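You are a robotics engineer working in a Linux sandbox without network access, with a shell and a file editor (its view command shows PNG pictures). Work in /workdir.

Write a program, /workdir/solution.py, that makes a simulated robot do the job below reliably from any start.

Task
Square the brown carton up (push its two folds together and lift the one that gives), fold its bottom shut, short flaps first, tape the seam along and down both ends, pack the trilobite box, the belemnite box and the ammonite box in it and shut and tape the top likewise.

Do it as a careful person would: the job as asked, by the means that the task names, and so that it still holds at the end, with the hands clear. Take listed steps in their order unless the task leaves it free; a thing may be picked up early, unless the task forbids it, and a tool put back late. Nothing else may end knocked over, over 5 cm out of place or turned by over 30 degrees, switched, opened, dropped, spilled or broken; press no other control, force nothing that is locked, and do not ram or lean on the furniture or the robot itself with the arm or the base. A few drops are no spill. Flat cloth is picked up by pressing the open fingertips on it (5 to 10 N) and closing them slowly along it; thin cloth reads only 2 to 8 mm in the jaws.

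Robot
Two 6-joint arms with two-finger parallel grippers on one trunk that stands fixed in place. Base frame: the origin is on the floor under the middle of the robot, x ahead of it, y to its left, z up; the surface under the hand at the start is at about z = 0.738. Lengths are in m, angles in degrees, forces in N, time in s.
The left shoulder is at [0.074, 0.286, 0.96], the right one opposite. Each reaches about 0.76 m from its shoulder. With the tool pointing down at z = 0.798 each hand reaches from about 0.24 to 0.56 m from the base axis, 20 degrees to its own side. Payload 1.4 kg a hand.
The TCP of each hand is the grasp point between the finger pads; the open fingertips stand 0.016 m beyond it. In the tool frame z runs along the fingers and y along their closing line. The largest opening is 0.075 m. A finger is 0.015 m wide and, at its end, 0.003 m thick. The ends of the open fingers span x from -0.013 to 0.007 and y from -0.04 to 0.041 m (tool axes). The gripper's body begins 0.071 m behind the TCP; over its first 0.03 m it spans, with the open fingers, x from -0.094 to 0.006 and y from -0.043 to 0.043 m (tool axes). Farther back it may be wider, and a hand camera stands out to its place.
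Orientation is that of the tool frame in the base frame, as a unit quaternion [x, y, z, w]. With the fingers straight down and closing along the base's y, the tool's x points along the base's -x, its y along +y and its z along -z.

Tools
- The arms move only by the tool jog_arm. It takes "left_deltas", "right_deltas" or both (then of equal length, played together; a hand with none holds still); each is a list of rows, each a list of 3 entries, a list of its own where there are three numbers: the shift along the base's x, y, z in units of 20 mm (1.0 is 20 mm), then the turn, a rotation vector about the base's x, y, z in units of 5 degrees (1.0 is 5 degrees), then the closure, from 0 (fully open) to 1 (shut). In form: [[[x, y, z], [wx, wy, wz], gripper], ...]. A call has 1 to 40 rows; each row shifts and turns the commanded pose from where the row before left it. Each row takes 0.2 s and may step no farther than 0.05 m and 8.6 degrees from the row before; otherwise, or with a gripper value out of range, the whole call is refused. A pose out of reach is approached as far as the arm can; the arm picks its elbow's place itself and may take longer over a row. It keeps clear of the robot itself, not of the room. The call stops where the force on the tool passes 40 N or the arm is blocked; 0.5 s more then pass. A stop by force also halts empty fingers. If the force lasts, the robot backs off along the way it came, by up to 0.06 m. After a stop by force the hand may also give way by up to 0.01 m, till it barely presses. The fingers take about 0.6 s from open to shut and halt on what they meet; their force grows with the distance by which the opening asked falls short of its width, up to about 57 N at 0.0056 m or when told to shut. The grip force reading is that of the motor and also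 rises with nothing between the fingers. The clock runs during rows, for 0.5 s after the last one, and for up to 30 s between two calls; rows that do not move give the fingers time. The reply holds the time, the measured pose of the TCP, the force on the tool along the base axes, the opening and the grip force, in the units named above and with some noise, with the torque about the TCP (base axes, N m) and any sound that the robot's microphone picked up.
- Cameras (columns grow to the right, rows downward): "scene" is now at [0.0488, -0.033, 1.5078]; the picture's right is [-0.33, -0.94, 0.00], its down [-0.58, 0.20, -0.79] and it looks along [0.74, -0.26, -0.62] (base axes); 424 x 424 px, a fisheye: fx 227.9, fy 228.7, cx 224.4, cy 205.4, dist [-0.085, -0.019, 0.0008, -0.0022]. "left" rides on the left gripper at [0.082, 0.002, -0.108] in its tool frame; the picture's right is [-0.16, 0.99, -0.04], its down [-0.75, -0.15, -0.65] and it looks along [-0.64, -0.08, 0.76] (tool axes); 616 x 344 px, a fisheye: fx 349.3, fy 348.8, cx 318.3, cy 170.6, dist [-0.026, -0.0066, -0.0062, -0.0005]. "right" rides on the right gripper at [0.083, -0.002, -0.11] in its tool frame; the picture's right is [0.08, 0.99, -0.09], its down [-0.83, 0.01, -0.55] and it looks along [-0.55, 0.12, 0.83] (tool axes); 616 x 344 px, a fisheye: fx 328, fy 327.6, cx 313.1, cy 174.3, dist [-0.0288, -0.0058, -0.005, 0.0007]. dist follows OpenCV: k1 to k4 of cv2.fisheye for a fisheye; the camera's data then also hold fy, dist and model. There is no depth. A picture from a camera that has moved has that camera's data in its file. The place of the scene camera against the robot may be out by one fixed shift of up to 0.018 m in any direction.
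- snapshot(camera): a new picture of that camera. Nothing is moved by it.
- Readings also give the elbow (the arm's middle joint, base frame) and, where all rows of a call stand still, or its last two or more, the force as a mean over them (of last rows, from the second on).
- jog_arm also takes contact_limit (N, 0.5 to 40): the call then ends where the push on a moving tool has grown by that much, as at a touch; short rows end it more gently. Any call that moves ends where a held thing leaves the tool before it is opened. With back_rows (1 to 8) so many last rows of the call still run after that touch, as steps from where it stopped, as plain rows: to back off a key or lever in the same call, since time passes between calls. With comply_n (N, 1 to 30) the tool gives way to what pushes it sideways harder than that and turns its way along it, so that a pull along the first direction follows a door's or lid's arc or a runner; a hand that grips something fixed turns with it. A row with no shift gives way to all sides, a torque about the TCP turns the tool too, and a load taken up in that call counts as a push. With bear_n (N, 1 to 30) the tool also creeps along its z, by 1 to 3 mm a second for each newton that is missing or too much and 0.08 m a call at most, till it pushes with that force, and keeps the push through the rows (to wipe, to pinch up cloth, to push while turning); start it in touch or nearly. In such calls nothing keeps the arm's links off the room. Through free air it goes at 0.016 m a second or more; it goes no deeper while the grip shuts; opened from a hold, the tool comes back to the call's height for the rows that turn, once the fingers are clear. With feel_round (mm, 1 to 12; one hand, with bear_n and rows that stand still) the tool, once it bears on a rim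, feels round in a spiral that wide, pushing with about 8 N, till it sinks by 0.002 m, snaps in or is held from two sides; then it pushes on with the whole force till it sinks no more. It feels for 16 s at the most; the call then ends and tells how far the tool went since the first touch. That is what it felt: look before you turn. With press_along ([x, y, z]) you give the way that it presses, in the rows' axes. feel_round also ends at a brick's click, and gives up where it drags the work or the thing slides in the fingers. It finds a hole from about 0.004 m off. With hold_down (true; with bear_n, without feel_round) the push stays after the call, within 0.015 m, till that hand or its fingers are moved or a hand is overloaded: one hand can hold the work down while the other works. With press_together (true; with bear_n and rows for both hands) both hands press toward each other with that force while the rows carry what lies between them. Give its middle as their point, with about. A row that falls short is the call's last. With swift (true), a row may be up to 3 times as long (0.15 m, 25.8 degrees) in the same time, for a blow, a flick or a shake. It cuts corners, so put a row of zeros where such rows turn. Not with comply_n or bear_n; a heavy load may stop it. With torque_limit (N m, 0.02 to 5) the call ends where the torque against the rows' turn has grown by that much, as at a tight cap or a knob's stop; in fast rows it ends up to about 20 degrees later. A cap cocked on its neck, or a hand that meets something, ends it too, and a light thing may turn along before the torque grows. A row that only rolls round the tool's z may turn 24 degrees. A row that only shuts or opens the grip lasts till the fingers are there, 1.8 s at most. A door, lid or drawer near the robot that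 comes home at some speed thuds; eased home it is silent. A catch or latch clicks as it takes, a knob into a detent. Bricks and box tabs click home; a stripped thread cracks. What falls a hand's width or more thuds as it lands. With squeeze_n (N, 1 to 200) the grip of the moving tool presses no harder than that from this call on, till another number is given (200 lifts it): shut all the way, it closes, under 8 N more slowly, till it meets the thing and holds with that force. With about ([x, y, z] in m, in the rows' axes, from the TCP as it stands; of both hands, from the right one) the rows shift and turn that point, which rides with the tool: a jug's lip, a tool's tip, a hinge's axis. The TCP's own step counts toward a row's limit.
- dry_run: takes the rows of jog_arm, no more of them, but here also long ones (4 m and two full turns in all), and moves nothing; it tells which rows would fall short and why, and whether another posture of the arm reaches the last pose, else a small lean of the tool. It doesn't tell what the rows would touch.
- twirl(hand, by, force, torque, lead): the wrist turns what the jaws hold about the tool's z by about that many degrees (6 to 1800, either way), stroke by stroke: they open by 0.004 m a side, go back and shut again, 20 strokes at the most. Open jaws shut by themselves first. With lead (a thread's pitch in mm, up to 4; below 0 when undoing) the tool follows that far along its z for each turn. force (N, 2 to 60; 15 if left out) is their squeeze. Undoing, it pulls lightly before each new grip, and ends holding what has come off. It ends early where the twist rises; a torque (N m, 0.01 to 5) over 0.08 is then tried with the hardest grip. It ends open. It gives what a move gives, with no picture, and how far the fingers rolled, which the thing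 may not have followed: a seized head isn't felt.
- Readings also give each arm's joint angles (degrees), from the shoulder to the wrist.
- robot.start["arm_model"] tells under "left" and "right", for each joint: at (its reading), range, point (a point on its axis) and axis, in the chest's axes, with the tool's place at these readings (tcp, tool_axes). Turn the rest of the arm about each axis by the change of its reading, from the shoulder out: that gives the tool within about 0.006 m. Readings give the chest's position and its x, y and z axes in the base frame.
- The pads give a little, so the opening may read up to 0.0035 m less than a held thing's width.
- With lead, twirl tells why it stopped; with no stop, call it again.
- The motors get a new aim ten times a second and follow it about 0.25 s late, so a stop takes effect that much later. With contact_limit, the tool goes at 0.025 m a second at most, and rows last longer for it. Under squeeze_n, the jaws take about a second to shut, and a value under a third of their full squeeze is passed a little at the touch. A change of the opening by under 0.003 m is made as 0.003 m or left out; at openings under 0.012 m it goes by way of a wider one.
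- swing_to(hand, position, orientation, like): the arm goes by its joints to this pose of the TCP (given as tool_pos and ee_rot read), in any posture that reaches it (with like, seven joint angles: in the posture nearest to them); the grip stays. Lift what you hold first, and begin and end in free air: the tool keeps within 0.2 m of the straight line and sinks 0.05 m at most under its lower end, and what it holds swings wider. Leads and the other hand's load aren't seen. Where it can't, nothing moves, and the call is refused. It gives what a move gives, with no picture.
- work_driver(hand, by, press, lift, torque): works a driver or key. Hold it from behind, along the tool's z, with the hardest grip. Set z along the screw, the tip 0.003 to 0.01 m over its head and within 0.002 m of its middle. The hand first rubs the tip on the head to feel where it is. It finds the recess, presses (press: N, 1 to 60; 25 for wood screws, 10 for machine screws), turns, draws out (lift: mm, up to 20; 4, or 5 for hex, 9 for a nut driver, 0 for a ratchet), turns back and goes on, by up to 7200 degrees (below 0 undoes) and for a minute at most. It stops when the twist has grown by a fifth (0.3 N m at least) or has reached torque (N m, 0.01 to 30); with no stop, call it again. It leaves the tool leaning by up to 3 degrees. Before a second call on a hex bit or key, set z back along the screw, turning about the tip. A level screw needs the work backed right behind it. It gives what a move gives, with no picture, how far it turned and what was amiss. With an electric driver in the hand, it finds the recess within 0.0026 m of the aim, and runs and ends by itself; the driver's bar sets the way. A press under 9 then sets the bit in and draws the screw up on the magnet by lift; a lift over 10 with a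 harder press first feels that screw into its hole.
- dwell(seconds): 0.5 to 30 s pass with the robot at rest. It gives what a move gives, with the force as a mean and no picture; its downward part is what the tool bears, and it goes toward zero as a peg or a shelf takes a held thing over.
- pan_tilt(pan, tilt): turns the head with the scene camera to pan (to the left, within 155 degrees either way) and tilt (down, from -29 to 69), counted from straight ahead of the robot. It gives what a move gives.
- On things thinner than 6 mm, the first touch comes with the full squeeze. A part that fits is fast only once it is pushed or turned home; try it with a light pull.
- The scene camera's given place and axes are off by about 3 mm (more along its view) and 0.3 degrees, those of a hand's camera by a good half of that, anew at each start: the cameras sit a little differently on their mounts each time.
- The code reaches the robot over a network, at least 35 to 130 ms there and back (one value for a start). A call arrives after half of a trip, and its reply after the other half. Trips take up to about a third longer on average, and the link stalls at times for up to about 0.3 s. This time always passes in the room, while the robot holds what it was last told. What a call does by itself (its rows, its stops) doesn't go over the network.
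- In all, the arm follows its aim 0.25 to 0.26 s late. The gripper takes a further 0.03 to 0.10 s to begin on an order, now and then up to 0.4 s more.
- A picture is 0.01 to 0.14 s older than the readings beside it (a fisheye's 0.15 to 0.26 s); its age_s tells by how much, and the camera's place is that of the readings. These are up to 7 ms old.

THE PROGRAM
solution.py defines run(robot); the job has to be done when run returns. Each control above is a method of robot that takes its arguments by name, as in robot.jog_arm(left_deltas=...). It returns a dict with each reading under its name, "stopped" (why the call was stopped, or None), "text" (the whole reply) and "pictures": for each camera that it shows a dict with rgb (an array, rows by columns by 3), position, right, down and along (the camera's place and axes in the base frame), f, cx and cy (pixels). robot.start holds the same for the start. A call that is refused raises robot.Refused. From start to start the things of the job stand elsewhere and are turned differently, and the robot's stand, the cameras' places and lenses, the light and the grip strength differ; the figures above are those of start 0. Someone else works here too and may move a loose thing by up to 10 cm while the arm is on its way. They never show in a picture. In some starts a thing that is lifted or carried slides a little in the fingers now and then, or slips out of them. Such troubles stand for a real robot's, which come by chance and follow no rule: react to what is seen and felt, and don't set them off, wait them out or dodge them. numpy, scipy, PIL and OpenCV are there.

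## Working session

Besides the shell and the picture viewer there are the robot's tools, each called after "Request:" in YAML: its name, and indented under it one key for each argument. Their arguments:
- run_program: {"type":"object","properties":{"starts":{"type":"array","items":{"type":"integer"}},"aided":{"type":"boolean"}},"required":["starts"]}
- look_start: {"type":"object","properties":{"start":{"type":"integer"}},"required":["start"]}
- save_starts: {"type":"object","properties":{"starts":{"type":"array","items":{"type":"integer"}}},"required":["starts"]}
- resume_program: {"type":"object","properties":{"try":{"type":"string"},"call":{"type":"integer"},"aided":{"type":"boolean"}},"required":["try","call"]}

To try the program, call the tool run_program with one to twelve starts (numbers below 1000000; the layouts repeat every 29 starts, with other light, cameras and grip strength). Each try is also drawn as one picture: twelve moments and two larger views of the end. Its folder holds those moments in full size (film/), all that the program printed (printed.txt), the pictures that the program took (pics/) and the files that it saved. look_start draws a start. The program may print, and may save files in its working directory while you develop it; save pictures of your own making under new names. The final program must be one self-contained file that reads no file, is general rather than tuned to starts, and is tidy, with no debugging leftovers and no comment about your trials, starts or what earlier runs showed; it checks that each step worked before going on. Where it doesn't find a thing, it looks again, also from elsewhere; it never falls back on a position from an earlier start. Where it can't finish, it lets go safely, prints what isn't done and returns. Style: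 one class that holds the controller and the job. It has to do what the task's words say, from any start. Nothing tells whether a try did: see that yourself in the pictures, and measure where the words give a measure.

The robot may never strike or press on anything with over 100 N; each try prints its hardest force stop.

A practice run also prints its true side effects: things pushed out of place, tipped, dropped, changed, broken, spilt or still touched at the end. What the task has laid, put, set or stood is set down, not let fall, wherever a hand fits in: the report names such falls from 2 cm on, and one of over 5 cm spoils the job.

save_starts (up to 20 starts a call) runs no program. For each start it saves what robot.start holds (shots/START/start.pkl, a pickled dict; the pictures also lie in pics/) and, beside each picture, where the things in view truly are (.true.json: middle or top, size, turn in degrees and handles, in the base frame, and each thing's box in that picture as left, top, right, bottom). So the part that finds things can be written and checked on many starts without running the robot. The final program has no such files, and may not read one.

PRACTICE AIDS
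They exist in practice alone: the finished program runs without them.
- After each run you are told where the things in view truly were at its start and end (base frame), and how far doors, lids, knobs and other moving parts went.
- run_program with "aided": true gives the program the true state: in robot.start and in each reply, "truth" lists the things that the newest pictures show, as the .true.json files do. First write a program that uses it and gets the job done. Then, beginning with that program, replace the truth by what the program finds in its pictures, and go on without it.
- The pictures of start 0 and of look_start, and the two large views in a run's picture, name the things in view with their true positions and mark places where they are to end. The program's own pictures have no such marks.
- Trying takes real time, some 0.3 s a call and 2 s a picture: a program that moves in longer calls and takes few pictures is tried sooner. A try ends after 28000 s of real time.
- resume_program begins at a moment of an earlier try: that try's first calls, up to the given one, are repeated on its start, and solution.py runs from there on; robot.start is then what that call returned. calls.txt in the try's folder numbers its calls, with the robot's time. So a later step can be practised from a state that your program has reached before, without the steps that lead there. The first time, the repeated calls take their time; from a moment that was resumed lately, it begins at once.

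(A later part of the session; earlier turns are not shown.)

```bash
cd /workdir && cat src/d_ways.py src/m_motion.py
```

```text
# Ways to hold and to press. The best place for the work, which both hands reach well (x, y, heading):
IDEAL = np.array([0.44, -0.12, 0, 5])
# Where two fingertips squeeze the carton in each of its states: half its size along x and y, height, force.
HUGS = {"flat": (0.095, 0.14, 0.011, 4), "lying": (0, LONG / 2 + CARD, 0.06, 3),
        "tube": (SHORT / 2 + CARD, LONG / 2 + CARD, 0.09, 3), "tray": (SHORT / 2 + CARD, LONG / 2 + CARD, 0.11, 3.5),
        "upright": (SHORT / 2 + CARD, LONG / 2 + CARD, 0.07, 6)}
# A squeezing hand's twist, pitch, lean and roll, and the share of the carton's turn that it leaves out.
SQUEEZES = np.vstack([grid(range(-45, 46, 15), [0], (27, 38, 50, 62), range(0, 360, 45), (0, 0.5)),
                      grid(range(-30, 31, 30), (-45, -25, 25), (27, 42), range(0, 360, 90), (0, 0.5))])
# The tool's axes and its TCP in the gun's frame.
GRIPS = {"carrying": (rot("y", -12) @ DOWN, np.array([-0.062, -0.0175, -0.005])),
         "taping": (rot("y", -5) @ DOWN @ rot("z", 180), np.array([-0.045, -0.0175, -0.005]))}
# The flanks of the shut fingers that press on a flap's edge (normal and point), and the fingertips' corner.
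FLANKS = [(np.array([-0.777, 0, 0.629]), np.array([-0.025, 0, 0.001]))] + [
    (np.array([0, 0.94 * k, 0.34]), np.array([-0.01, 0.009 * k, -0.003])) for k in (1, -1)]
CORNER = np.array([-0.012, 0, 0.016])
# Holds on a box (tilt, lean, half turn, offset along it), as the tool's axes and its fingertips' place in the box's frame.
HOLDS = grid((-24, -12, 0, 12, 24), (-48, -36, -28, -22, -11, 0, 11, 22, 28, 36, 48), (0, 180), (-0.012, 0, 0.012))
HOLD_AXES = rot("x", HOLDS[:, 0]) @ rot("y", HOLDS[:, 1]) @ rot("z", HOLDS[:, 2]) @ DOWN
HOLD_TIPS = HOLDS[:, 3:] * X - 0.019 * Z
# The boxes' places in the carton, and the hand's sideways tilt at each.
SLOTS = {"trilobite": (0, -0.052, 0), "belemnite": (0.032, 0.05, -14), "ammonite": (-0.03, 0.05, 14)}


def squeeze_axes(side, twist, pitch, lean, roll=0):
    return rot("z", twist) @ rot("y", pitch) @ rot("x", side * lean) @ rot("z", roll) @ DOWN


def least(places, cost):
    return places[np.argmin(cost)]


def lack(value, wanted):
    return np.maximum(wanted - value, 0)


class Trouble(Exception):
    """A step could not be done."""


class Packer:
    def __init__(self, robot):
        self.robot = robot
        self.reading = robot.start
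        self.offset = {hand: np.zeros(6) for hand in SIDE}
        self.shift = {hand: np.zeros(3) for hand in SIDE}
        self.load = {hand: (0.0, TCP) for hand in SIDE}
        self.closure = {hand: 0.0 for hand in SIDE}
        self.cargo = {hand: () for hand in SIDE}
        self.bracket = {hand: np.zeros(3) for hand in SIDE}
        self.obstacles = {"stand": [STAND, POST]}
        self.sight, self.table, self.brown = np.zeros(3), 0.74, 0.35
        self.carton = self.shape = self.grasp = self.gun = self.felt = self.backdrop = None
        self.spot = self.parking = self.gun_home = None
        self.boxes = {}
        self.sent, self.goal, self.slack, self.aim = {}, {}, {}, {}
        for hand in SIDE:
            self.resync(hand)

    # ------------------------------------------------------------------ motion

    def call(self, name, **arguments):
        reply = getattr(self.robot, name)(**arguments)
        if "left_tool_pos" in reply:
            self.reading = reply
        return reply

    def joints(self, hand):
        return np.delete(np.array(self.reading[hand + "_joint angles"], float), 2)

    def width(self, hand):
        return self.reading[hand + "_grip_width"]

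    def torques(self, hand, q, push=TCP, point=TIP):
        """Joint torques from the arm's own weight, and from its load and its push at a point of the tool."""
        p, axes, points, hinges = forward(hand, q)
        centres = np.array([points[1:3].mean(0), points[2:4].mean(0), points[4], points[4] + 0.035 * axes[:, 2],
                            p + axes @ [-0.04, 0, -0.09]])
        weights = np.triu(np.ones((6, 6)))[:, 1:] * [12.8, 9.8, 4.4, 3.4, 7.4]
        own = np.cross(weights @ centres - weights.sum(1)[:, None] * points, -Z)
        weight, centre = self.load[hand]
        outer = np.cross(p + axes @ centre - points, -weight * Z) - np.cross(p + axes @ point - points, push)
        return (own * hinges).sum(1), (outer * hinges).sum(1)

    def true_pose(self, hand, q):
        p, axes = forward(hand, q + self.offset[hand] + FLEX * sum(self.torques(hand, q)))[:2]
        return p + self.shift[hand], axes

    def pose(self, hand, point=TCP):
        """Where a point of the tool truly is, and the tool's axes."""
        p, axes = self.true_pose(hand, self.joints(hand))
        return p + axes @ point, axes

    def aimed(self, hand, point=TCP):
        p, axes = self.aim[hand][:2]
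        return p + axes @ point, axes

    def resync(self, hand):
        self.sent[hand] = np.array(self.reading[hand + "_tool_pos"]), from_quaternion(self.reading[hand + "_ee_rot"])
        self.goal[hand], self.slack[hand] = self.joints(hand), np.zeros(6)
        self.aim[hand] = (*self.pose(hand), np.zeros(3), TIP)

    def margin(self, hand, p, axes, point=TCP):
        """Degrees left to the nearest joint limit in these poses."""
        return joint_margin(inverse(hand, p - axes @ point - self.shift[hand], axes) - self.offset[hand])

    def balls(self, hand, p, axes, opening):
        centres, radii = arm_balls(hand, p - self.shift[hand], axes, opening, self.cargo[hand])
        return centres + self.shift[hand], radii

    def gaps(self, hand, p, axes, opening=0.0, other=False, touch=(), **instead):
        """Room between the arm in these poses and the obstacles, of which the fingertips may touch some, and the other arm."""
        centres, radii = self.balls(hand, p, axes, opening)
        worth = np.clip(0.12 / np.linalg.norm(centres - (p + axes @ TIP)[..., None, :], axis=-1), 1, 3)
        room = {}
        for name, boxes in {**self.obstacles, **instead}.items():
            if boxes:
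                gaps = (np.min([box_distance(centres, box) for box in boxes], 0) - radii) * worth
                room[name] = gaps[..., 8 * (name in touch):].min(-1)
        if other:
            theirs, sizes = self.balls(MATE[hand], *other[:2], self.width(MATE[hand]))
            apart = (centres ** 2).sum(-1)[..., None] - 2 * centres @ theirs.T + (theirs ** 2).sum(-1)
            room["arm"] = (np.sqrt(np.abs(apart)) - radii[:, None] - sizes).min((-1, -2))
        return room

    def ease(self, hand, p, axes, point=TIP, touch=("table", "carton"), **more):
        """How comfortable poses are: below 0 they can't be taken, at 1 there is room to spare."""
        p = p - axes @ point
        axes = np.broadcast_to(axes, p.shape + (3,))
        ease = np.minimum(self.margin(hand, p, axes) / 15, 1)
        able = ease > -0.5
        if able.any():
            room = np.min(list(self.gaps(hand, p[able], axes[able], touch=touch, **more).values()), 0)
            ease[able] = np.minimum(ease[able], room / 0.025)
        ease[~able] -= 5
        return ease

    def stance(self, hand, positions, liked, point=TIP, **more):
        """The tool axes, near those that are liked, in which all these positions are easiest; and that ease."""
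        ease = self.ease(hand, np.array(positions)[:, None], TILTS @ liked, point, **more).min(0)
        best = np.argmax(np.minimum(ease, 0.25 + ease / 4) - TILTED / 70)
        return TILTS[best] @ liked, ease[best]

    def wanted_joints(self, hand, aim):
        """The readings that belong to an aim, and how far the motors give under its forces."""
        q = inverse(hand, aim[0] - self.shift[hand], aim[1])
        own, outer = self.torques(hand, q, *aim[2:])
        return q - self.offset[hand] - FLEX * (own + outer), COMPLIANCE * outer

    def route(self, hand, p, axes, other):
        """Aims that lead to a pose by evenly turning joints, in a bow that clears the obstacles."""
        q0, q1 = (inverse(hand, end[0] - self.shift[hand], end[1]) for end in (self.aim[hand], (p, axes)))
        t = np.linspace(0, np.pi, 25)[:, None]
        plain, turns = map(np.array, zip(*[forward(hand, q)[:2] for q in q0 + (q1 - q0) * (1 - np.cos(t)) / 2]))
        inward, options = unit((shoulder(hand) - plain) * [1, 1, 0]), []
        opening = max(self.width(hand), (1 - self.closure[hand]) * OPENING)
        for rise, back in ((0, 0), (0.03, 0), (0.06, 0), (0.1, 0), (0.06, 0.05), (0.15, 0), (0.15, 0.06), (0.22, 0), (0.22, 0.1)):
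            path = plain + self.shift[hand] + np.sin(t) * (rise * Z + back * inward)
            room = np.array([*self.gaps(hand, path, turns, opening, other).values(), self.margin(hand, path, turns) / 200])
            options.append(((np.minimum(room[:, [0, -1]].min(1), 0.035) - room.min(1)).max(), path))
            if options[-1][0] < 0.005:
                break
        path = min(options, key=lambda option: option[0])[1]
        q = inverse(hand, path - self.shift[hand], turns)
        spins = [np.linalg.norm(turn_of(b @ a.T)) for a, b in zip(turns, turns[1:])]
        rows = np.max([np.linalg.norm(np.diff(path, axis=0), axis=1) * 175, spins, np.abs(np.diff(q, axis=0)).max(1)], 0)
        rows = np.r_[0, np.cumsum(rows)] / (5 if self.load[hand][0] else 6.7)
        t = np.linspace(0, 1, int(rows[-1]) + 3)[1:]
        q = np.transpose([np.interp((t - np.sin(2 * np.pi * t) / 25) * rows[-1], rows, joint) for joint in q.T])
        return [(p + self.shift[hand], axes, TCP, TIP) for p, axes in (forward(hand, row)[:2] for row in q)]

    def command(self, hand, aim):
        """The pose to send for an aim: past it by what the joints give and by their friction."""
        q, give = self.wanted_joints(hand, aim)
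        goal = q - give
        change = goal - self.goal[hand]
        self.slack[hand] += np.minimum(np.abs(change) / 0.25, 1) * (np.sign(change) * FRICTION - self.slack[hand])
        self.goal[hand], self.aim[hand] = goal, aim
        return forward(hand, np.clip(goal + self.slack[hand], JOINT_LOW, JOINT_HIGH))[:2]

    def play(self, paths, **options):
        """Run the hands' aims together; False if the robot stopped short."""
        rows = {hand: [] for hand in paths}
        for i in range(max(map(len, paths.values()))):
            steps = {}
            for hand, path in paths.items():
                p, axes = self.command(hand, path[min(i, len(path) - 1)])
                steps[hand] = (p - self.sent[hand][0]) / 0.02, turn_of(axes @ self.sent[hand][1].T) / 5
                self.sent[hand] = p, axes
            parts = int(max(max(np.linalg.norm(d) / 2.45, np.linalg.norm(w) / 1.69) for d, w in steps.values())) + 1
            for hand, (d, w) in steps.items():
                rows[hand] += [[(d / parts).tolist(), (w / parts).tolist(), float(self.closure[hand])]] * parts
        for i in range(0, len(rows[hand]), 40):
            reply = self.call("jog_arm", **{hand + "_deltas": rows[hand][i:i + 40] for hand in paths}, **options)
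            if reply["stopped"] or any("out of reach" in key for key in reply):
                for hand in paths:
                    self.resync(hand)
                return False
        return True

    def sweep(self, stops, point=TIP, step=0.03, turn=6.0, **options):
        """Lead a point of each hand's tool straight through its (position, axes[, push]) stops, the hands in step."""
        paths = {hand: [self.aim[hand]] for hand in stops}
        for together in zip(*stops.values()):
            starts = [(p + axes @ point, axes, push) for p, axes, push, _ in (path[-1] for path in paths.values())]
            legs = np.array([[stop[0] - p, turn_of(stop[1] @ axes.T), (stop[2] if len(stop) > 2 else TCP) - push]
                             for stop, (p, axes, push) in zip(together, starts)])
            count = int((np.linalg.norm(legs, axis=-1) / [step, turn, 3]).max() - 1e-6) + 1
            for t in np.arange(1, count + 1) / count:
                for path, (p, axes, push), (shift, spin, more) in zip(paths.values(), starts, legs * t):
                    axes = turn_by(spin) @ axes
                    path.append((p + shift - axes @ point, axes, push + more, point))
        return self.play({hand: path[1:] for hand, path in paths.items()}, **options)

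    def move(self, hand, *stops, **options):
        return self.sweep({hand: stops}, **options)

    def nudge(self, hand, by, push=TCP, point=TIP, **options):
        p, axes = self.aimed(hand, point)
        return self.move(hand, (p + by, axes, push), point=point, **options)

    def travel(self, goals, point=TIP, pause=0):
        """Take a point of each hand's tool through free air to a position, with these axes."""
        for _ in range(2):
            paths = {hand: self.route(hand, p - axes @ point, axes, len(goals) == 1 and self.aim[MATE[hand]])
                     for hand, (p, axes) in goals.items()}
            if self.play({hand: path + path[-1:] * pause for hand, path in paths.items()}):
                return
            for hand in goals:
                self.nudge(hand, 0.04 * Z)
        raise Trouble("the arm's way is blocked")

    def rest(self, *hands, out=35):
        """Take hands to the side, out of the scene camera's way."""
        self.travel({hand: (shoulder(hand) + rot("z", -out * SIDE[hand]) @ [0.27, 0, 0.03],
                            rot("z", -out * SIDE[hand]) @ rot("y", -15) @ DOWN) for hand in hands})

    def jaws(self, hand, opening, **options):
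        self.closure[hand] = float(np.clip(1 - opening / OPENING, 0, 1))
        self.play({hand: [self.aim[hand]]}, **options)

    def miss(self, hand, point=TIP):
        return self.pose(hand, point)[0] - self.aimed(hand, point)[0]

    def settle(self, *hands, point=TIP, within=0.0015, tries=3):
        """Work off what friction leaves between aim and pose, in free air."""
        for _ in range(tries):
            late = [hand for hand in hands if np.linalg.norm(self.miss(hand, point)) > within]
            if not late:
                return
            for hand in late:
                error = self.wanted_joints(hand, self.aim[hand])[0] - self.joints(hand)
                slack = self.slack[hand]
                onward = np.where(error * slack > 0, slack + error * [1, 1, 1, 0.6, 0.6, 0.6], np.sign(error) * FRICTION * 0.8)
                self.slack[hand] = np.where(np.abs(error) > [0.1, 0.1, 0.12, 0.2, 0.2, 0.4], np.clip(onward, -3, 3), slack)
            self.play({hand: [self.aim[hand]] for hand in late})
```

```bash
cd /workdir && cat src/o_carton.py; cat dev/dev3.py; cat dev/mk2.sh; cat dev/re; cat dev/lg
```

```text
    # ------------------------------------------------------------------ the carton between two fingertips

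    def contact(self, hand, place, half, gap=0.0):
        """Where a fingertip is at this gap from the card, and the way it presses."""
        way = -Z if self.grasp == "flat" else SIDE[hand] * frame(place)[1][:, 1]
        return at(place, -SIDE[hand] * half * Y) - gap * way, way

    def hug(self, half, *stops, trims=None, step=0.02, turn=6.0):
        """Lead both fingertips through stops: the place between them, the hands' axes, their gap to the card, their force."""
        paths = {hand: [] for hand in SIDE}
        for place, axes, gap, force in stops:
            for hand, path in paths.items():
                p, way = self.contact(hand, place, half, gap)
                path.append((p + (trims[hand] * Z if trims else 0), axes[hand], force * way))
        return self.sweep(paths, step=step, turn=turn)

    def flank(self, half, place, axes, gap=0.04):
        """Bring the shut fingertips near the card and look; return by how much the carton's place differs."""
        before, self.closure = self.carton, {hand: 1.0 for hand in SIDE}
        above = 0.025 * Z * (self.grasp != "flat")
        self.travel({hand: (self.contact(hand, place, half, gap)[0] + above, axes[hand]) for hand in SIDE})
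        self.track()
        return self.carton - before

    def feel_table(self):
        """Touch the felt with both fingertips, to learn their heights."""
        stops = {}
        for hand in SIDE:
            p, axes = self.aimed(hand, TIP)
            low = np.r_[p[:2], self.table + np.abs(axes[2, :2]) @ [0.006, 0.003]]
            stops[hand] = [(low + 0.006 * Z, axes), (low - 0.002 * Z, axes, -3 * Z)]
        self.sweep(stops, step=0.006)
        for hand in SIDE:
            self.shift[hand] = self.shift[hand] - np.clip(self.miss(hand)[2] - 0.001, -0.008, 0.008) * Z
        self.sweep({hand: own[:1] for hand, own in stops.items()})

    def plan_shove(self, goal):
        """Half the width, and the places and hands' axes on the way, of the squeeze that takes the carton nearest to a goal."""
        way, (*size, height, _) = goal - self.carton, HUGS[self.grasp]
        t = np.linspace(0, 1, int(max(abs(way[3]) / 10, np.linalg.norm(way[:2]) / 0.025)) + 2)[:, None]
        x, y, _ = np.abs([centre + (CORNERS * half) @ own.T for centre, own, half in self.shape]).max((0, 1))
        outline = np.vstack([border(x, y, 0.008), CORNERS[1::2] * [x, y, 0.008]])
        places = max((self.carton + way * np.minimum(t * [k, k, 1, j], 1) for k, j in ((1, 1), (2.5, 1), (1, 2.5))),
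                     key=lambda own: np.minimum(self.room(own, outline, "carton")[0], 0.02).sum())
        best = None
        for quarter in range(4):
            first, half = wrap(self.carton[3] + 90 * quarter), size[1 - quarter % 2]
            own = places + [0, 0, height, first - self.carton[3]]
            own = own[np.cumprod(np.abs(own[:, 3] - 10) < 66) > 0]
            if len(own) < 2 or not half:
                continue
            axes, eases = {}, {}
            for hand, side in SIDE.items():
                twist = own[:, 3:] + SQUEEZES[:, 0] - SQUEEZES[:, 4] * (own[:, 3:] - first)
                axes[hand], eases[hand] = squeeze_axes(side, twist, *SQUEEZES[:, 1:4].T), np.ones(twist.shape)
                for i, place in enumerate(own):
                    alive = eases[hand][i] > -0.1
                    eases[hand][i:, alive] = np.minimum(eases[hand][i, alive], self.ease(
                        hand, self.contact(hand, place, half, 0.003)[0], axes[hand][i, alive], carton=placed(places[i], self.shape)))
            both = np.min([ease.max(1) for ease in eases.values()], 0)
            scores = t[:len(own), 0] * (1 + abs(way[3]) / 90) + 0.5 * both - 6 * lack(both, 0.2)
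            last = scores[1:].argmax() + 1
            if best is None or scores[last] > best[0]:
                picks = {hand: np.argmax(np.minimum(eases[hand][last], 0.6) - np.abs(SQUEEZES[:, 1]) / 400
                                         + (axes[hand][0] * self.aim[hand][1]).sum((1, 2)) / 20) for hand in SIDE}
                best = scores[last], both[last], half, [(own[i], {hand: axes[hand][i, picks[hand]] for hand in SIDE}) for i in range(last + 1)]
        if best is None or best[1] < -0.1:
            raise Trouble("the carton is out of reach")
        return best[1:]

    def shove(self, goal, within=0.02):
        """Move and turn the carton on the table until it is at a place."""
        for _ in range(9):
            if apart(goal - self.carton) < within:
                return
            _, half, stops = self.plan_shove(goal)
            end = self.carton + stops[-1][0] - stops[0][0]
            error = self.flank(half, *stops[0])
            if apart(error) < 0.03:
                stops = [(place + error * share, axes) for (place, axes), share in zip(stops, np.linspace(1, 0, len(stops)))]
                force = HUGS[self.grasp][3]
                self.hug(half, (*stops[0], 0.012, 0), (*stops[0], 0, 0), (*stops[0], 0, force), step=0.01)
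                self.hug(half, *[(*stop, 0, force) for stop in stops + stops[-1:] * 2], (*stops[-1], 0, 0), (*stops[-1], 0.015, 0))
                self.set_carton(end)
                self.track()
        raise Trouble("the carton can't be brought into place")

    def choose_spot(self):
        """The place for the standing carton: near the ideal, with room to turn it and to swing it over."""
        places = self.places(0.01, [0])
        places[:, 3] = IDEAL[3]
        things, felt = self.room(places, np.vstack([ring(0.01 * Z, 0.125, 24), ring(0.01 * Z, 0.05), ring(0.12 * Z, 0.17, 16)]), "carton", "gun")
        return least(places, np.linalg.norm((places - IDEAL)[:, :2] * [1.3, 1], axis=1) + 4 * lack(things, 0.04) + 8 * lack(things, 0.02)
                     + 4 * lack(felt, 0.01))

    def square_up(self):
        """Push the flat carton's folds together, lift the right one and bend it past square, so that it stays square."""
        places = self.places(0.01, self.spot[3] + np.arange(-10, 11, 5), self.spot, 0.2)
        things, felt = self.room(places, np.vstack([border(TUBE, 0.17, 0.008, 9), CORNERS[1::2] * [TUBE, 0.17, 0.008],
                                                    grid([-0.04, 0.04], [0.2], [0.008])]), "carton", "gun")
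        goal = least(places, np.linalg.norm(places[:, :2] - at(self.spot, -0.03, -0.05, 0)[:2], axis=1) + np.abs(places[:, 3] - self.spot[3]) / 500
                     + 5 * lack(things, 0.025) + 4 * lack(felt, -0.03))
        self.park_gun(goal)
        for height in (0.0092, 0.0085, 0.01, 0.0075, 0.011, 0.006, 0.0125) * 2:
            self.grasp = "flat"
            self.shove(goal, 0.025)
            self.grasp = "lying"
            if self.prise(height):
                return self.overbend()
        raise Trouble("the carton doesn't open")

    def prise(self, height):
        """Open the flat carton half way, with a fingertip at this height on its right fold; False if it stays flat."""
        place, half = self.carton, (LONG + SHORT) / 2
        axes = {hand: self.stance(hand, at(place, grid([0], -side * (half + np.array([0.002, 0.011])), [0.006])),
                                  squeeze_axes(side, place[3], 0, 31 - 4 * side), touch=("table", "carton", "board"))[0]
                for hand, side in SIDE.items()}
        if apart(self.flank(half, place, axes, 0.011)) > 0.006:
            return False
        self.feel_table()
        trims = {"left": 0.001, "right": height - 0.0005}
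        for _ in range(4):
            self.hug(half, (place, axes, 0.009, 0), (place, axes, 0.009, 0), (place, axes, 0, 3), trims=trims, step=0.004)
            left, right = (self.pose(hand, TIP)[0][2] - self.table for hand in SIDE)
            shut = self.span()
            held = abs(shut - 2 * half) < 0.01 and left < 0.008 and right < height + 0.0035
            self.note(shut, left, right)
            if not held or abs(right - height) < 0.0016:
                break
            trims["right"] -= 0.6 * np.clip(right - height, -0.005, 0.005)
        if held:
            trims = {"left": -0.002, "right": trims["right"] - 0.008}
            self.set_carton(np.r_[at(place, 0, SHORT / 2, 0), place[3]], lying_carton(2))
            self.unfold(axes, trims, (6, 12), (10, 14), (12, 21), (15, 19), (20, 13), (27, 10), (35, 8), (42, 7), (50, 6))
            self.note(shut - self.span())
            if shut - self.span() > 0.018:
                self.unfold(axes, trims, *[(angle, 4) for angle in range(55, 96, 5)])
                return True
            self.unfold(axes, trims, (20, 4), (2, 3))
        self.hug(half, (place + [0, 0, 0.012, 0], axes, 0.01, 0), (place + [0, 0, 0.03, 0], axes, 0.01, 0))
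        self.set_carton(place, FLAT)
        self.track()
        return False

    def span(self):
        return np.linalg.norm(self.pose("left", TIP)[0] - self.pose("right", TIP)[0])

    def unfold(self, axes, trims, *stages):
        """Follow the right fold through these angles, while pushing the folds together with these forces."""
        stops = {hand: [] for hand in SIDE}
        for angle, force in stages:
            left, _, right, _ = at(self.carton, folds(angle))
            stops["left"].append((left + trims["left"] * Z, axes["left"], force * (unit(right - left) * [1, 1, 0] - 0.08 * Z)))
            stops["right"].append((right + trims["right"] * Z, axes["right"], force * unit(left - right)))
        self.sweep(stops)

    def overbend(self):
        """With the right hand alone, bend the opened carton on as far as it goes, and let it spring back."""
        place, (_, axes), hand = self.carton, frame(self.carton), self.aim["right"][1]

        def stop(angle, along, onward=0.0):
            wall = axes @ rot("x", -angle)
            return (at(place, folds(angle)[2]), axes @ rot("x", -0.6 * np.clip(angle - 95, 0, 35)) @ axes.T @ hand,
                    wall @ [0, along, onward])

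        self.move("right", stop(95, 4, 1))
        p, own = self.aimed("left", TIP)
        self.move("left", (p + axes @ [0, 0.012, 0.006], own), (p + axes @ [0, 0.025, 0.07], own), (p + axes @ [0, 0.12, 0.17], own))
        self.move("right", *[stop(angle, 4, 0.6) for angle in range(100, 131, 5)], *[stop(angle, 2.4, 1.4) for angle in (135, 140, 143, 146, 146)])
        self.move("right", stop(146, 3.5, 2.5))
        self.call("dwell", seconds=15)
        self.move("right", *[stop(angle, 1.5, 0.6) for angle in range(140, 85, -6)])
        self.nudge("right", 0.06 * Z, step=0.01)
        self.set_carton(np.r_[at(place, 0, -0.012, 0), place[3]], lying_carton(80))
        self.track()

    def turn_over(self, pivot, skew, pitch, landing, shape):
        """Lift the carton by a pivot on its short walls, tip it so that it swings round, and set it down at the spot."""
        half = LONG / 2 + CARD

        def stances(way, angle):
            return {hand: rot("z", way) @ rot("y", angle) @ own for hand, own in holds.items()}

        for _ in range(4):
            start = np.r_[at(self.carton, pivot), self.carton[3]]
            high, low = (self.spot + [0, 0, z, 0] for z in (np.hypot(landing, SHORT / 2) + 0.022, landing + 0.003))
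            places, holds = np.array([start, np.r_[start[:2], high[2], start[3]], high, high, low]), {}
            pitches = np.array([0, 0, 0, pitch, pitch])
            for hand, side in SIDE.items():
                options = grid(range(-70, -9, 15), range(-20, 41, 15), (30, 40, 52), (-30, 0, 30))
                own = rot("y", options[:, 0]) @ squeeze_axes(side, side * options[:, 1], 0, *options[:, 2:].T)
                axes = (rot("z", places[:, 3]) @ rot("y", pitches))[:, None] @ own
                tips = at_all(places, np.array([-side * (half + 0.002) * Y]))
                walls = [placed(place, [(TCP, np.eye(3), np.array([0.15, half, 0.17]))]) for place in places]
                ease = np.min([self.ease(hand, *pose, carton=wall) for *pose, wall in zip(tips, axes, walls)], 0)
                holds[hand] = least(own, np.abs(options - [-55, 20, 40, 0]).sum(1) / 400 - np.minimum(ease, 0.6))
                self.note(hand, ease.max())
            error = self.flank(half, start, stances(start[3], 0))
            if apart(error) < 0.03:
                break
        else:
            raise Trouble("the carton doesn't keep its place")
        places[:2] += error
        stops = [(place, stances(place[3], angle)) for place, angle in zip(places, pitches)]
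        trims = {hand: side * skew / 2 for hand, side in SIDE.items()}
        self.hug(half, (*stops[0], 0.015, 0), (*stops[0], 0, 0), (*stops[0], 0, 4), trims=trims, step=0.01)
        self.hug(half, *[(*stop, 0, 4) for stop in stops[1:3]], *[(*stops[3], 0, 3.5)] * 5, step=0.012, turn=4)
        self.peek()
        self.hug(half, (*stops[4], 0, 3), (*stops[4], 0, 1), (*stops[4], 0, 0), (*stops[4], 0.025, 0), step=0.006)
        self.set_carton(self.spot, shape)
        self.track()

    def stand_on_top(self):
        """Tip the lying carton up, so that its bottom faces up."""
        self.turn_over([-0.036, -0.012, SHORT / 2 + CARD], 0.008, 33, TUBE + 0.036, standing_carton(UPENDED, [0] * 4))
        self.grasp = "tube"

    def stand_upright(self):
        self.shove(self.spot, 0.03)
        self.turn_over([-0.004, 0, 0.054], 0, 36, UPENDED + CARD - 0.054, standing_carton(UPRIGHT, [0] * 4))
        self.grasp = "upright"


import pickle, glob, time, sys
A=np.array
def r3(v,n=3): return str(np.round(np.asarray(v,float),n).tolist()).replace('.0,',',').replace('.0]',']').replace(', ',',').replace('-0,','0,').replace('-0]','0]')
def mm(p): p=A(p,float); return r3(np.r_[p[:3]*1e3,p[3:]],0).replace(',nan','')
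class Dev(Packer):
    SKIP=('robot','reading','logf','recf')
    def __init__(s,robot,run=None,n=None):
        s.n=0; s.truth={}; s.extra=''
        super().__init__(robot)
        if run: s.__dict__.update(pickle.load(open(glob.glob(f'/workdir/runs/{run}*/st/{n}.pkl')[0],'rb')))
        s.logf=open('log.txt','w'); import os; os.makedirs('st',exist_ok=True)
        for t in robot.start.get('truth') or []: s.truth[t['name']]=t
    def log(s,*a): print(*a,file=s.logf,flush=True)
    def peek(s,camera='scene'): s.call('snapshot',camera=camera)
    def note(s,*a): s.log('  note',*[('%.3g'%v if isinstance(v,float) else r3(v) if isinstance(v,np.ndarray) else v) for v in a])
    def track(s,*a,**k):
        old=s.carton; r=super().track(*a,**k); s.log('  track',mm(old),'->',mm(s.carton),'q%.2f'%s.q,'true',mm(s.true_carton()) if s.truth else ''); return r
    def match(s,*a):
        r=super().match(*a); s.q=r[1]; return r
    def go(s,first=0,last=99):
        for i,(name,f) in list(enumerate(s.steps()))[first:last+1]:
            s.log('==',i,name,'call',s.n); f()
            if i!=1: s.peek()
    def force(s,h,point=None):
        q=s.joints(h); point=s.aim[h][3] if point is None else point; t0=s.torques(h,q,TCP,point)[1]
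        J=np.transpose([s.torques(h,q,e,point)[1]-t0 for e in np.eye(3)])*COMPLIANCE[:,None]
        return np.linalg.lstsq(J,q-s.goal[h]-COMPLIANCE*t0,rcond=None)[0]
    def where(s):
        f=sys._getframe(2); o=[]
        while f:
            if f.f_code.co_name not in('sweep','move','nudge','<lambda>','<listcomp>','call','play','look','run','<module>','wrapped') and 'self' in f.f_locals and f.f_locals['self'] is s: o.append(f.f_code.co_name)
            f=f.f_back
        return '<'.join(o[:2])
    def call(s,name,**a):
        r=super().call(name,**a); s.n+=1
        for t in r.get('truth') or []: s.truth[t['name']]=dict(t,n=s.n)
        if name in('snapshot','dwell'):
            st={k:v for k,v in s.__dict__.items() if k not in s.SKIP}
            if name=='snapshot':
                c=a['camera']; d=r['pictures'][c]; st['shot']=(c,d,{k:v for k,v in s.reading.items() if k not in('pictures','text','truth')},s.where())
                cv2.imwrite(f'v{s.n:03d}_{c}.png',d['rgb'][...,::-1]); s.log('  #',s.n,c,s.where(),s.change())
            pickle.dump(st,open(f'st/{s.n}.pkl','wb'))
        if name=='jog_arm':
            ex=' '.join(k[:24]+':'+str(v)[:60] for k,v in r.items() if not k.startswith(('left_','right_','chest','head','left joints','right joints')) and k not in('t','text','truth','pictures','stopped') and v and 'so far' not in k)
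            s.extra=('STOP '+r['stopped'][10:110] if r['stopped'] else '')+ex
        return r
    def play(s,paths,**o):
        aims={h:p[-1] for h,p in paths.items()}; warn={}
        for h,p in paths.items():
            P,R=A([a[0] for a in p]),A([a[1] for a in p]); m=s.margin(h,P,R).min()
            if m<0: warn[h[0]+':MARGIN']=round(m)
            for k,g in s.gaps(h,P,R,max(s.width(h)*bool(s.load[h][0]),(1-s.closure[h])*.075),len(paths)==1 and s.aim[MATE[h]],('table','carton','gun')).items():
                if g.min()<0 and (k!='carton' or 'travel' in s.where()): warn[h[0]+':'+k]=round(g.min()*1e3)
        ok=super().play(paths,**o)
        if warn: s.extra+=' NEAR '+str(warn)
        s.log(s.n,f"t{s.reading['t']:.0f}",s.where(),' | '.join(f"{h[0]} {mm(s.pose(h,a[3])[0])} e{mm(s.pose(h,a[3])[0]-a[0]-a[1]@a[3])}{' F'+r3(s.force(h),0) if np.any(a[2]) else ''} w{s.width(h)*1e3:.0f} q{r3(s.joints(h),0)}" for h,a in aims.items()),s.extra+s.change())
        return ok
    def true_carton(s):
        T=s.truth; n=max(t.get('n',0) for t in T.values()); c=T['brown carton']; F={k[13:]:A(t['centre']) for k,t in T.items() if t.get('n',0)==n and k.startswith('brown') and 'centre' in t}
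        P=[(F[a]+F[b])/2 for a,b in(('','back wall'),('left wall','right wall'),*[(f'{i} {e} flap',f'{j} {e} flap') for e in('top','bottom') for i,j in(('left','right'),('front','back'))]) if a in F and b in F]
        return np.r_[P[0] if P else [np.nan]*3,[wrap(c['yaw']+90),c['tilt']] if '' in F else [np.nan]*2]
    def change(s):
        T=s.truth
        if 'brown carton' not in T: return ''
        now={'C':mm(s.true_carton()),**{''.join(w[0] for w in k.split()[2:]):'%.0f'%(t['now']+1e-3) for k,t in T.items() if 'now' in t and 'back wall' not in k and 'right wall' not in k}}
        now.update({k.split()[-1][:3] if 'box' not in k else k[:3]:mm(np.r_[t['centre'],t.get('yaw',0),t.get('tilt',0)]) for k,t in T.items() if 'brown' not in k and 'centre' in t})
        now={k:v.replace('-0','0') for k,v in now.items()}; old=getattr(s,'shown',now); s.shown=now
        return ''.join(f' {k}={v}' for k,v in now.items() if old.get(k,v)!=v)
def traced(*names):
    def short(v):
        if isinstance(v,dict): return '{'+' '.join(f'{k[:4]}:{short(x)}' for k,x in v.items())+'}' if 'rgb' not in v else 'view'
        if isinstance(v,np.ndarray): return mm(v) if v.ndim==1 and len(v)>2 else 'z'+r3(v[:,2],2)+'x'+r3(v[:,0],2) if v.shape==(3,3) else r3(v) if v.size<3 else '..'
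        if isinstance(v,(tuple,list)): return '('+' '.join(map(short,v[:6]))+')'
        return '%.3g'%v if isinstance(v,(float,np.floating)) else str(v)[:12]
    for name in names:
        def make(name):
            def wrapped(s,*a,**k):
                t=time.process_time(); r=getattr(Packer,name)(s,*a,**k); t=time.process_time()-t
                s.log('!',name,short(r),'%.1fs'%t if t>.5 else ''); return r
            return wrapped
        setattr(Dev,name,make(name))
#!/bin/bash
cd /workdir; (cat src/*.py dev/dev3.py; cat) > solution.py; python3 -c "import solution"
#!/bin/bash
cd /workdir; sed -n '/^traced(/,$p' solution.py > /tmp/body.py && dev/mk2.sh < /tmp/body.py
#!/bin/bash
cd $(/workdir/dev/last.sh ${2:-1}); sed -E 's/ q\[[^]]*\]//g; s/ w0//g; s/sweep<//; s/ +/ /g' log.txt | grep -E "${1:-.}" | cut -c1-200; tail -n 2 printed.txt | cut -c1-300
```

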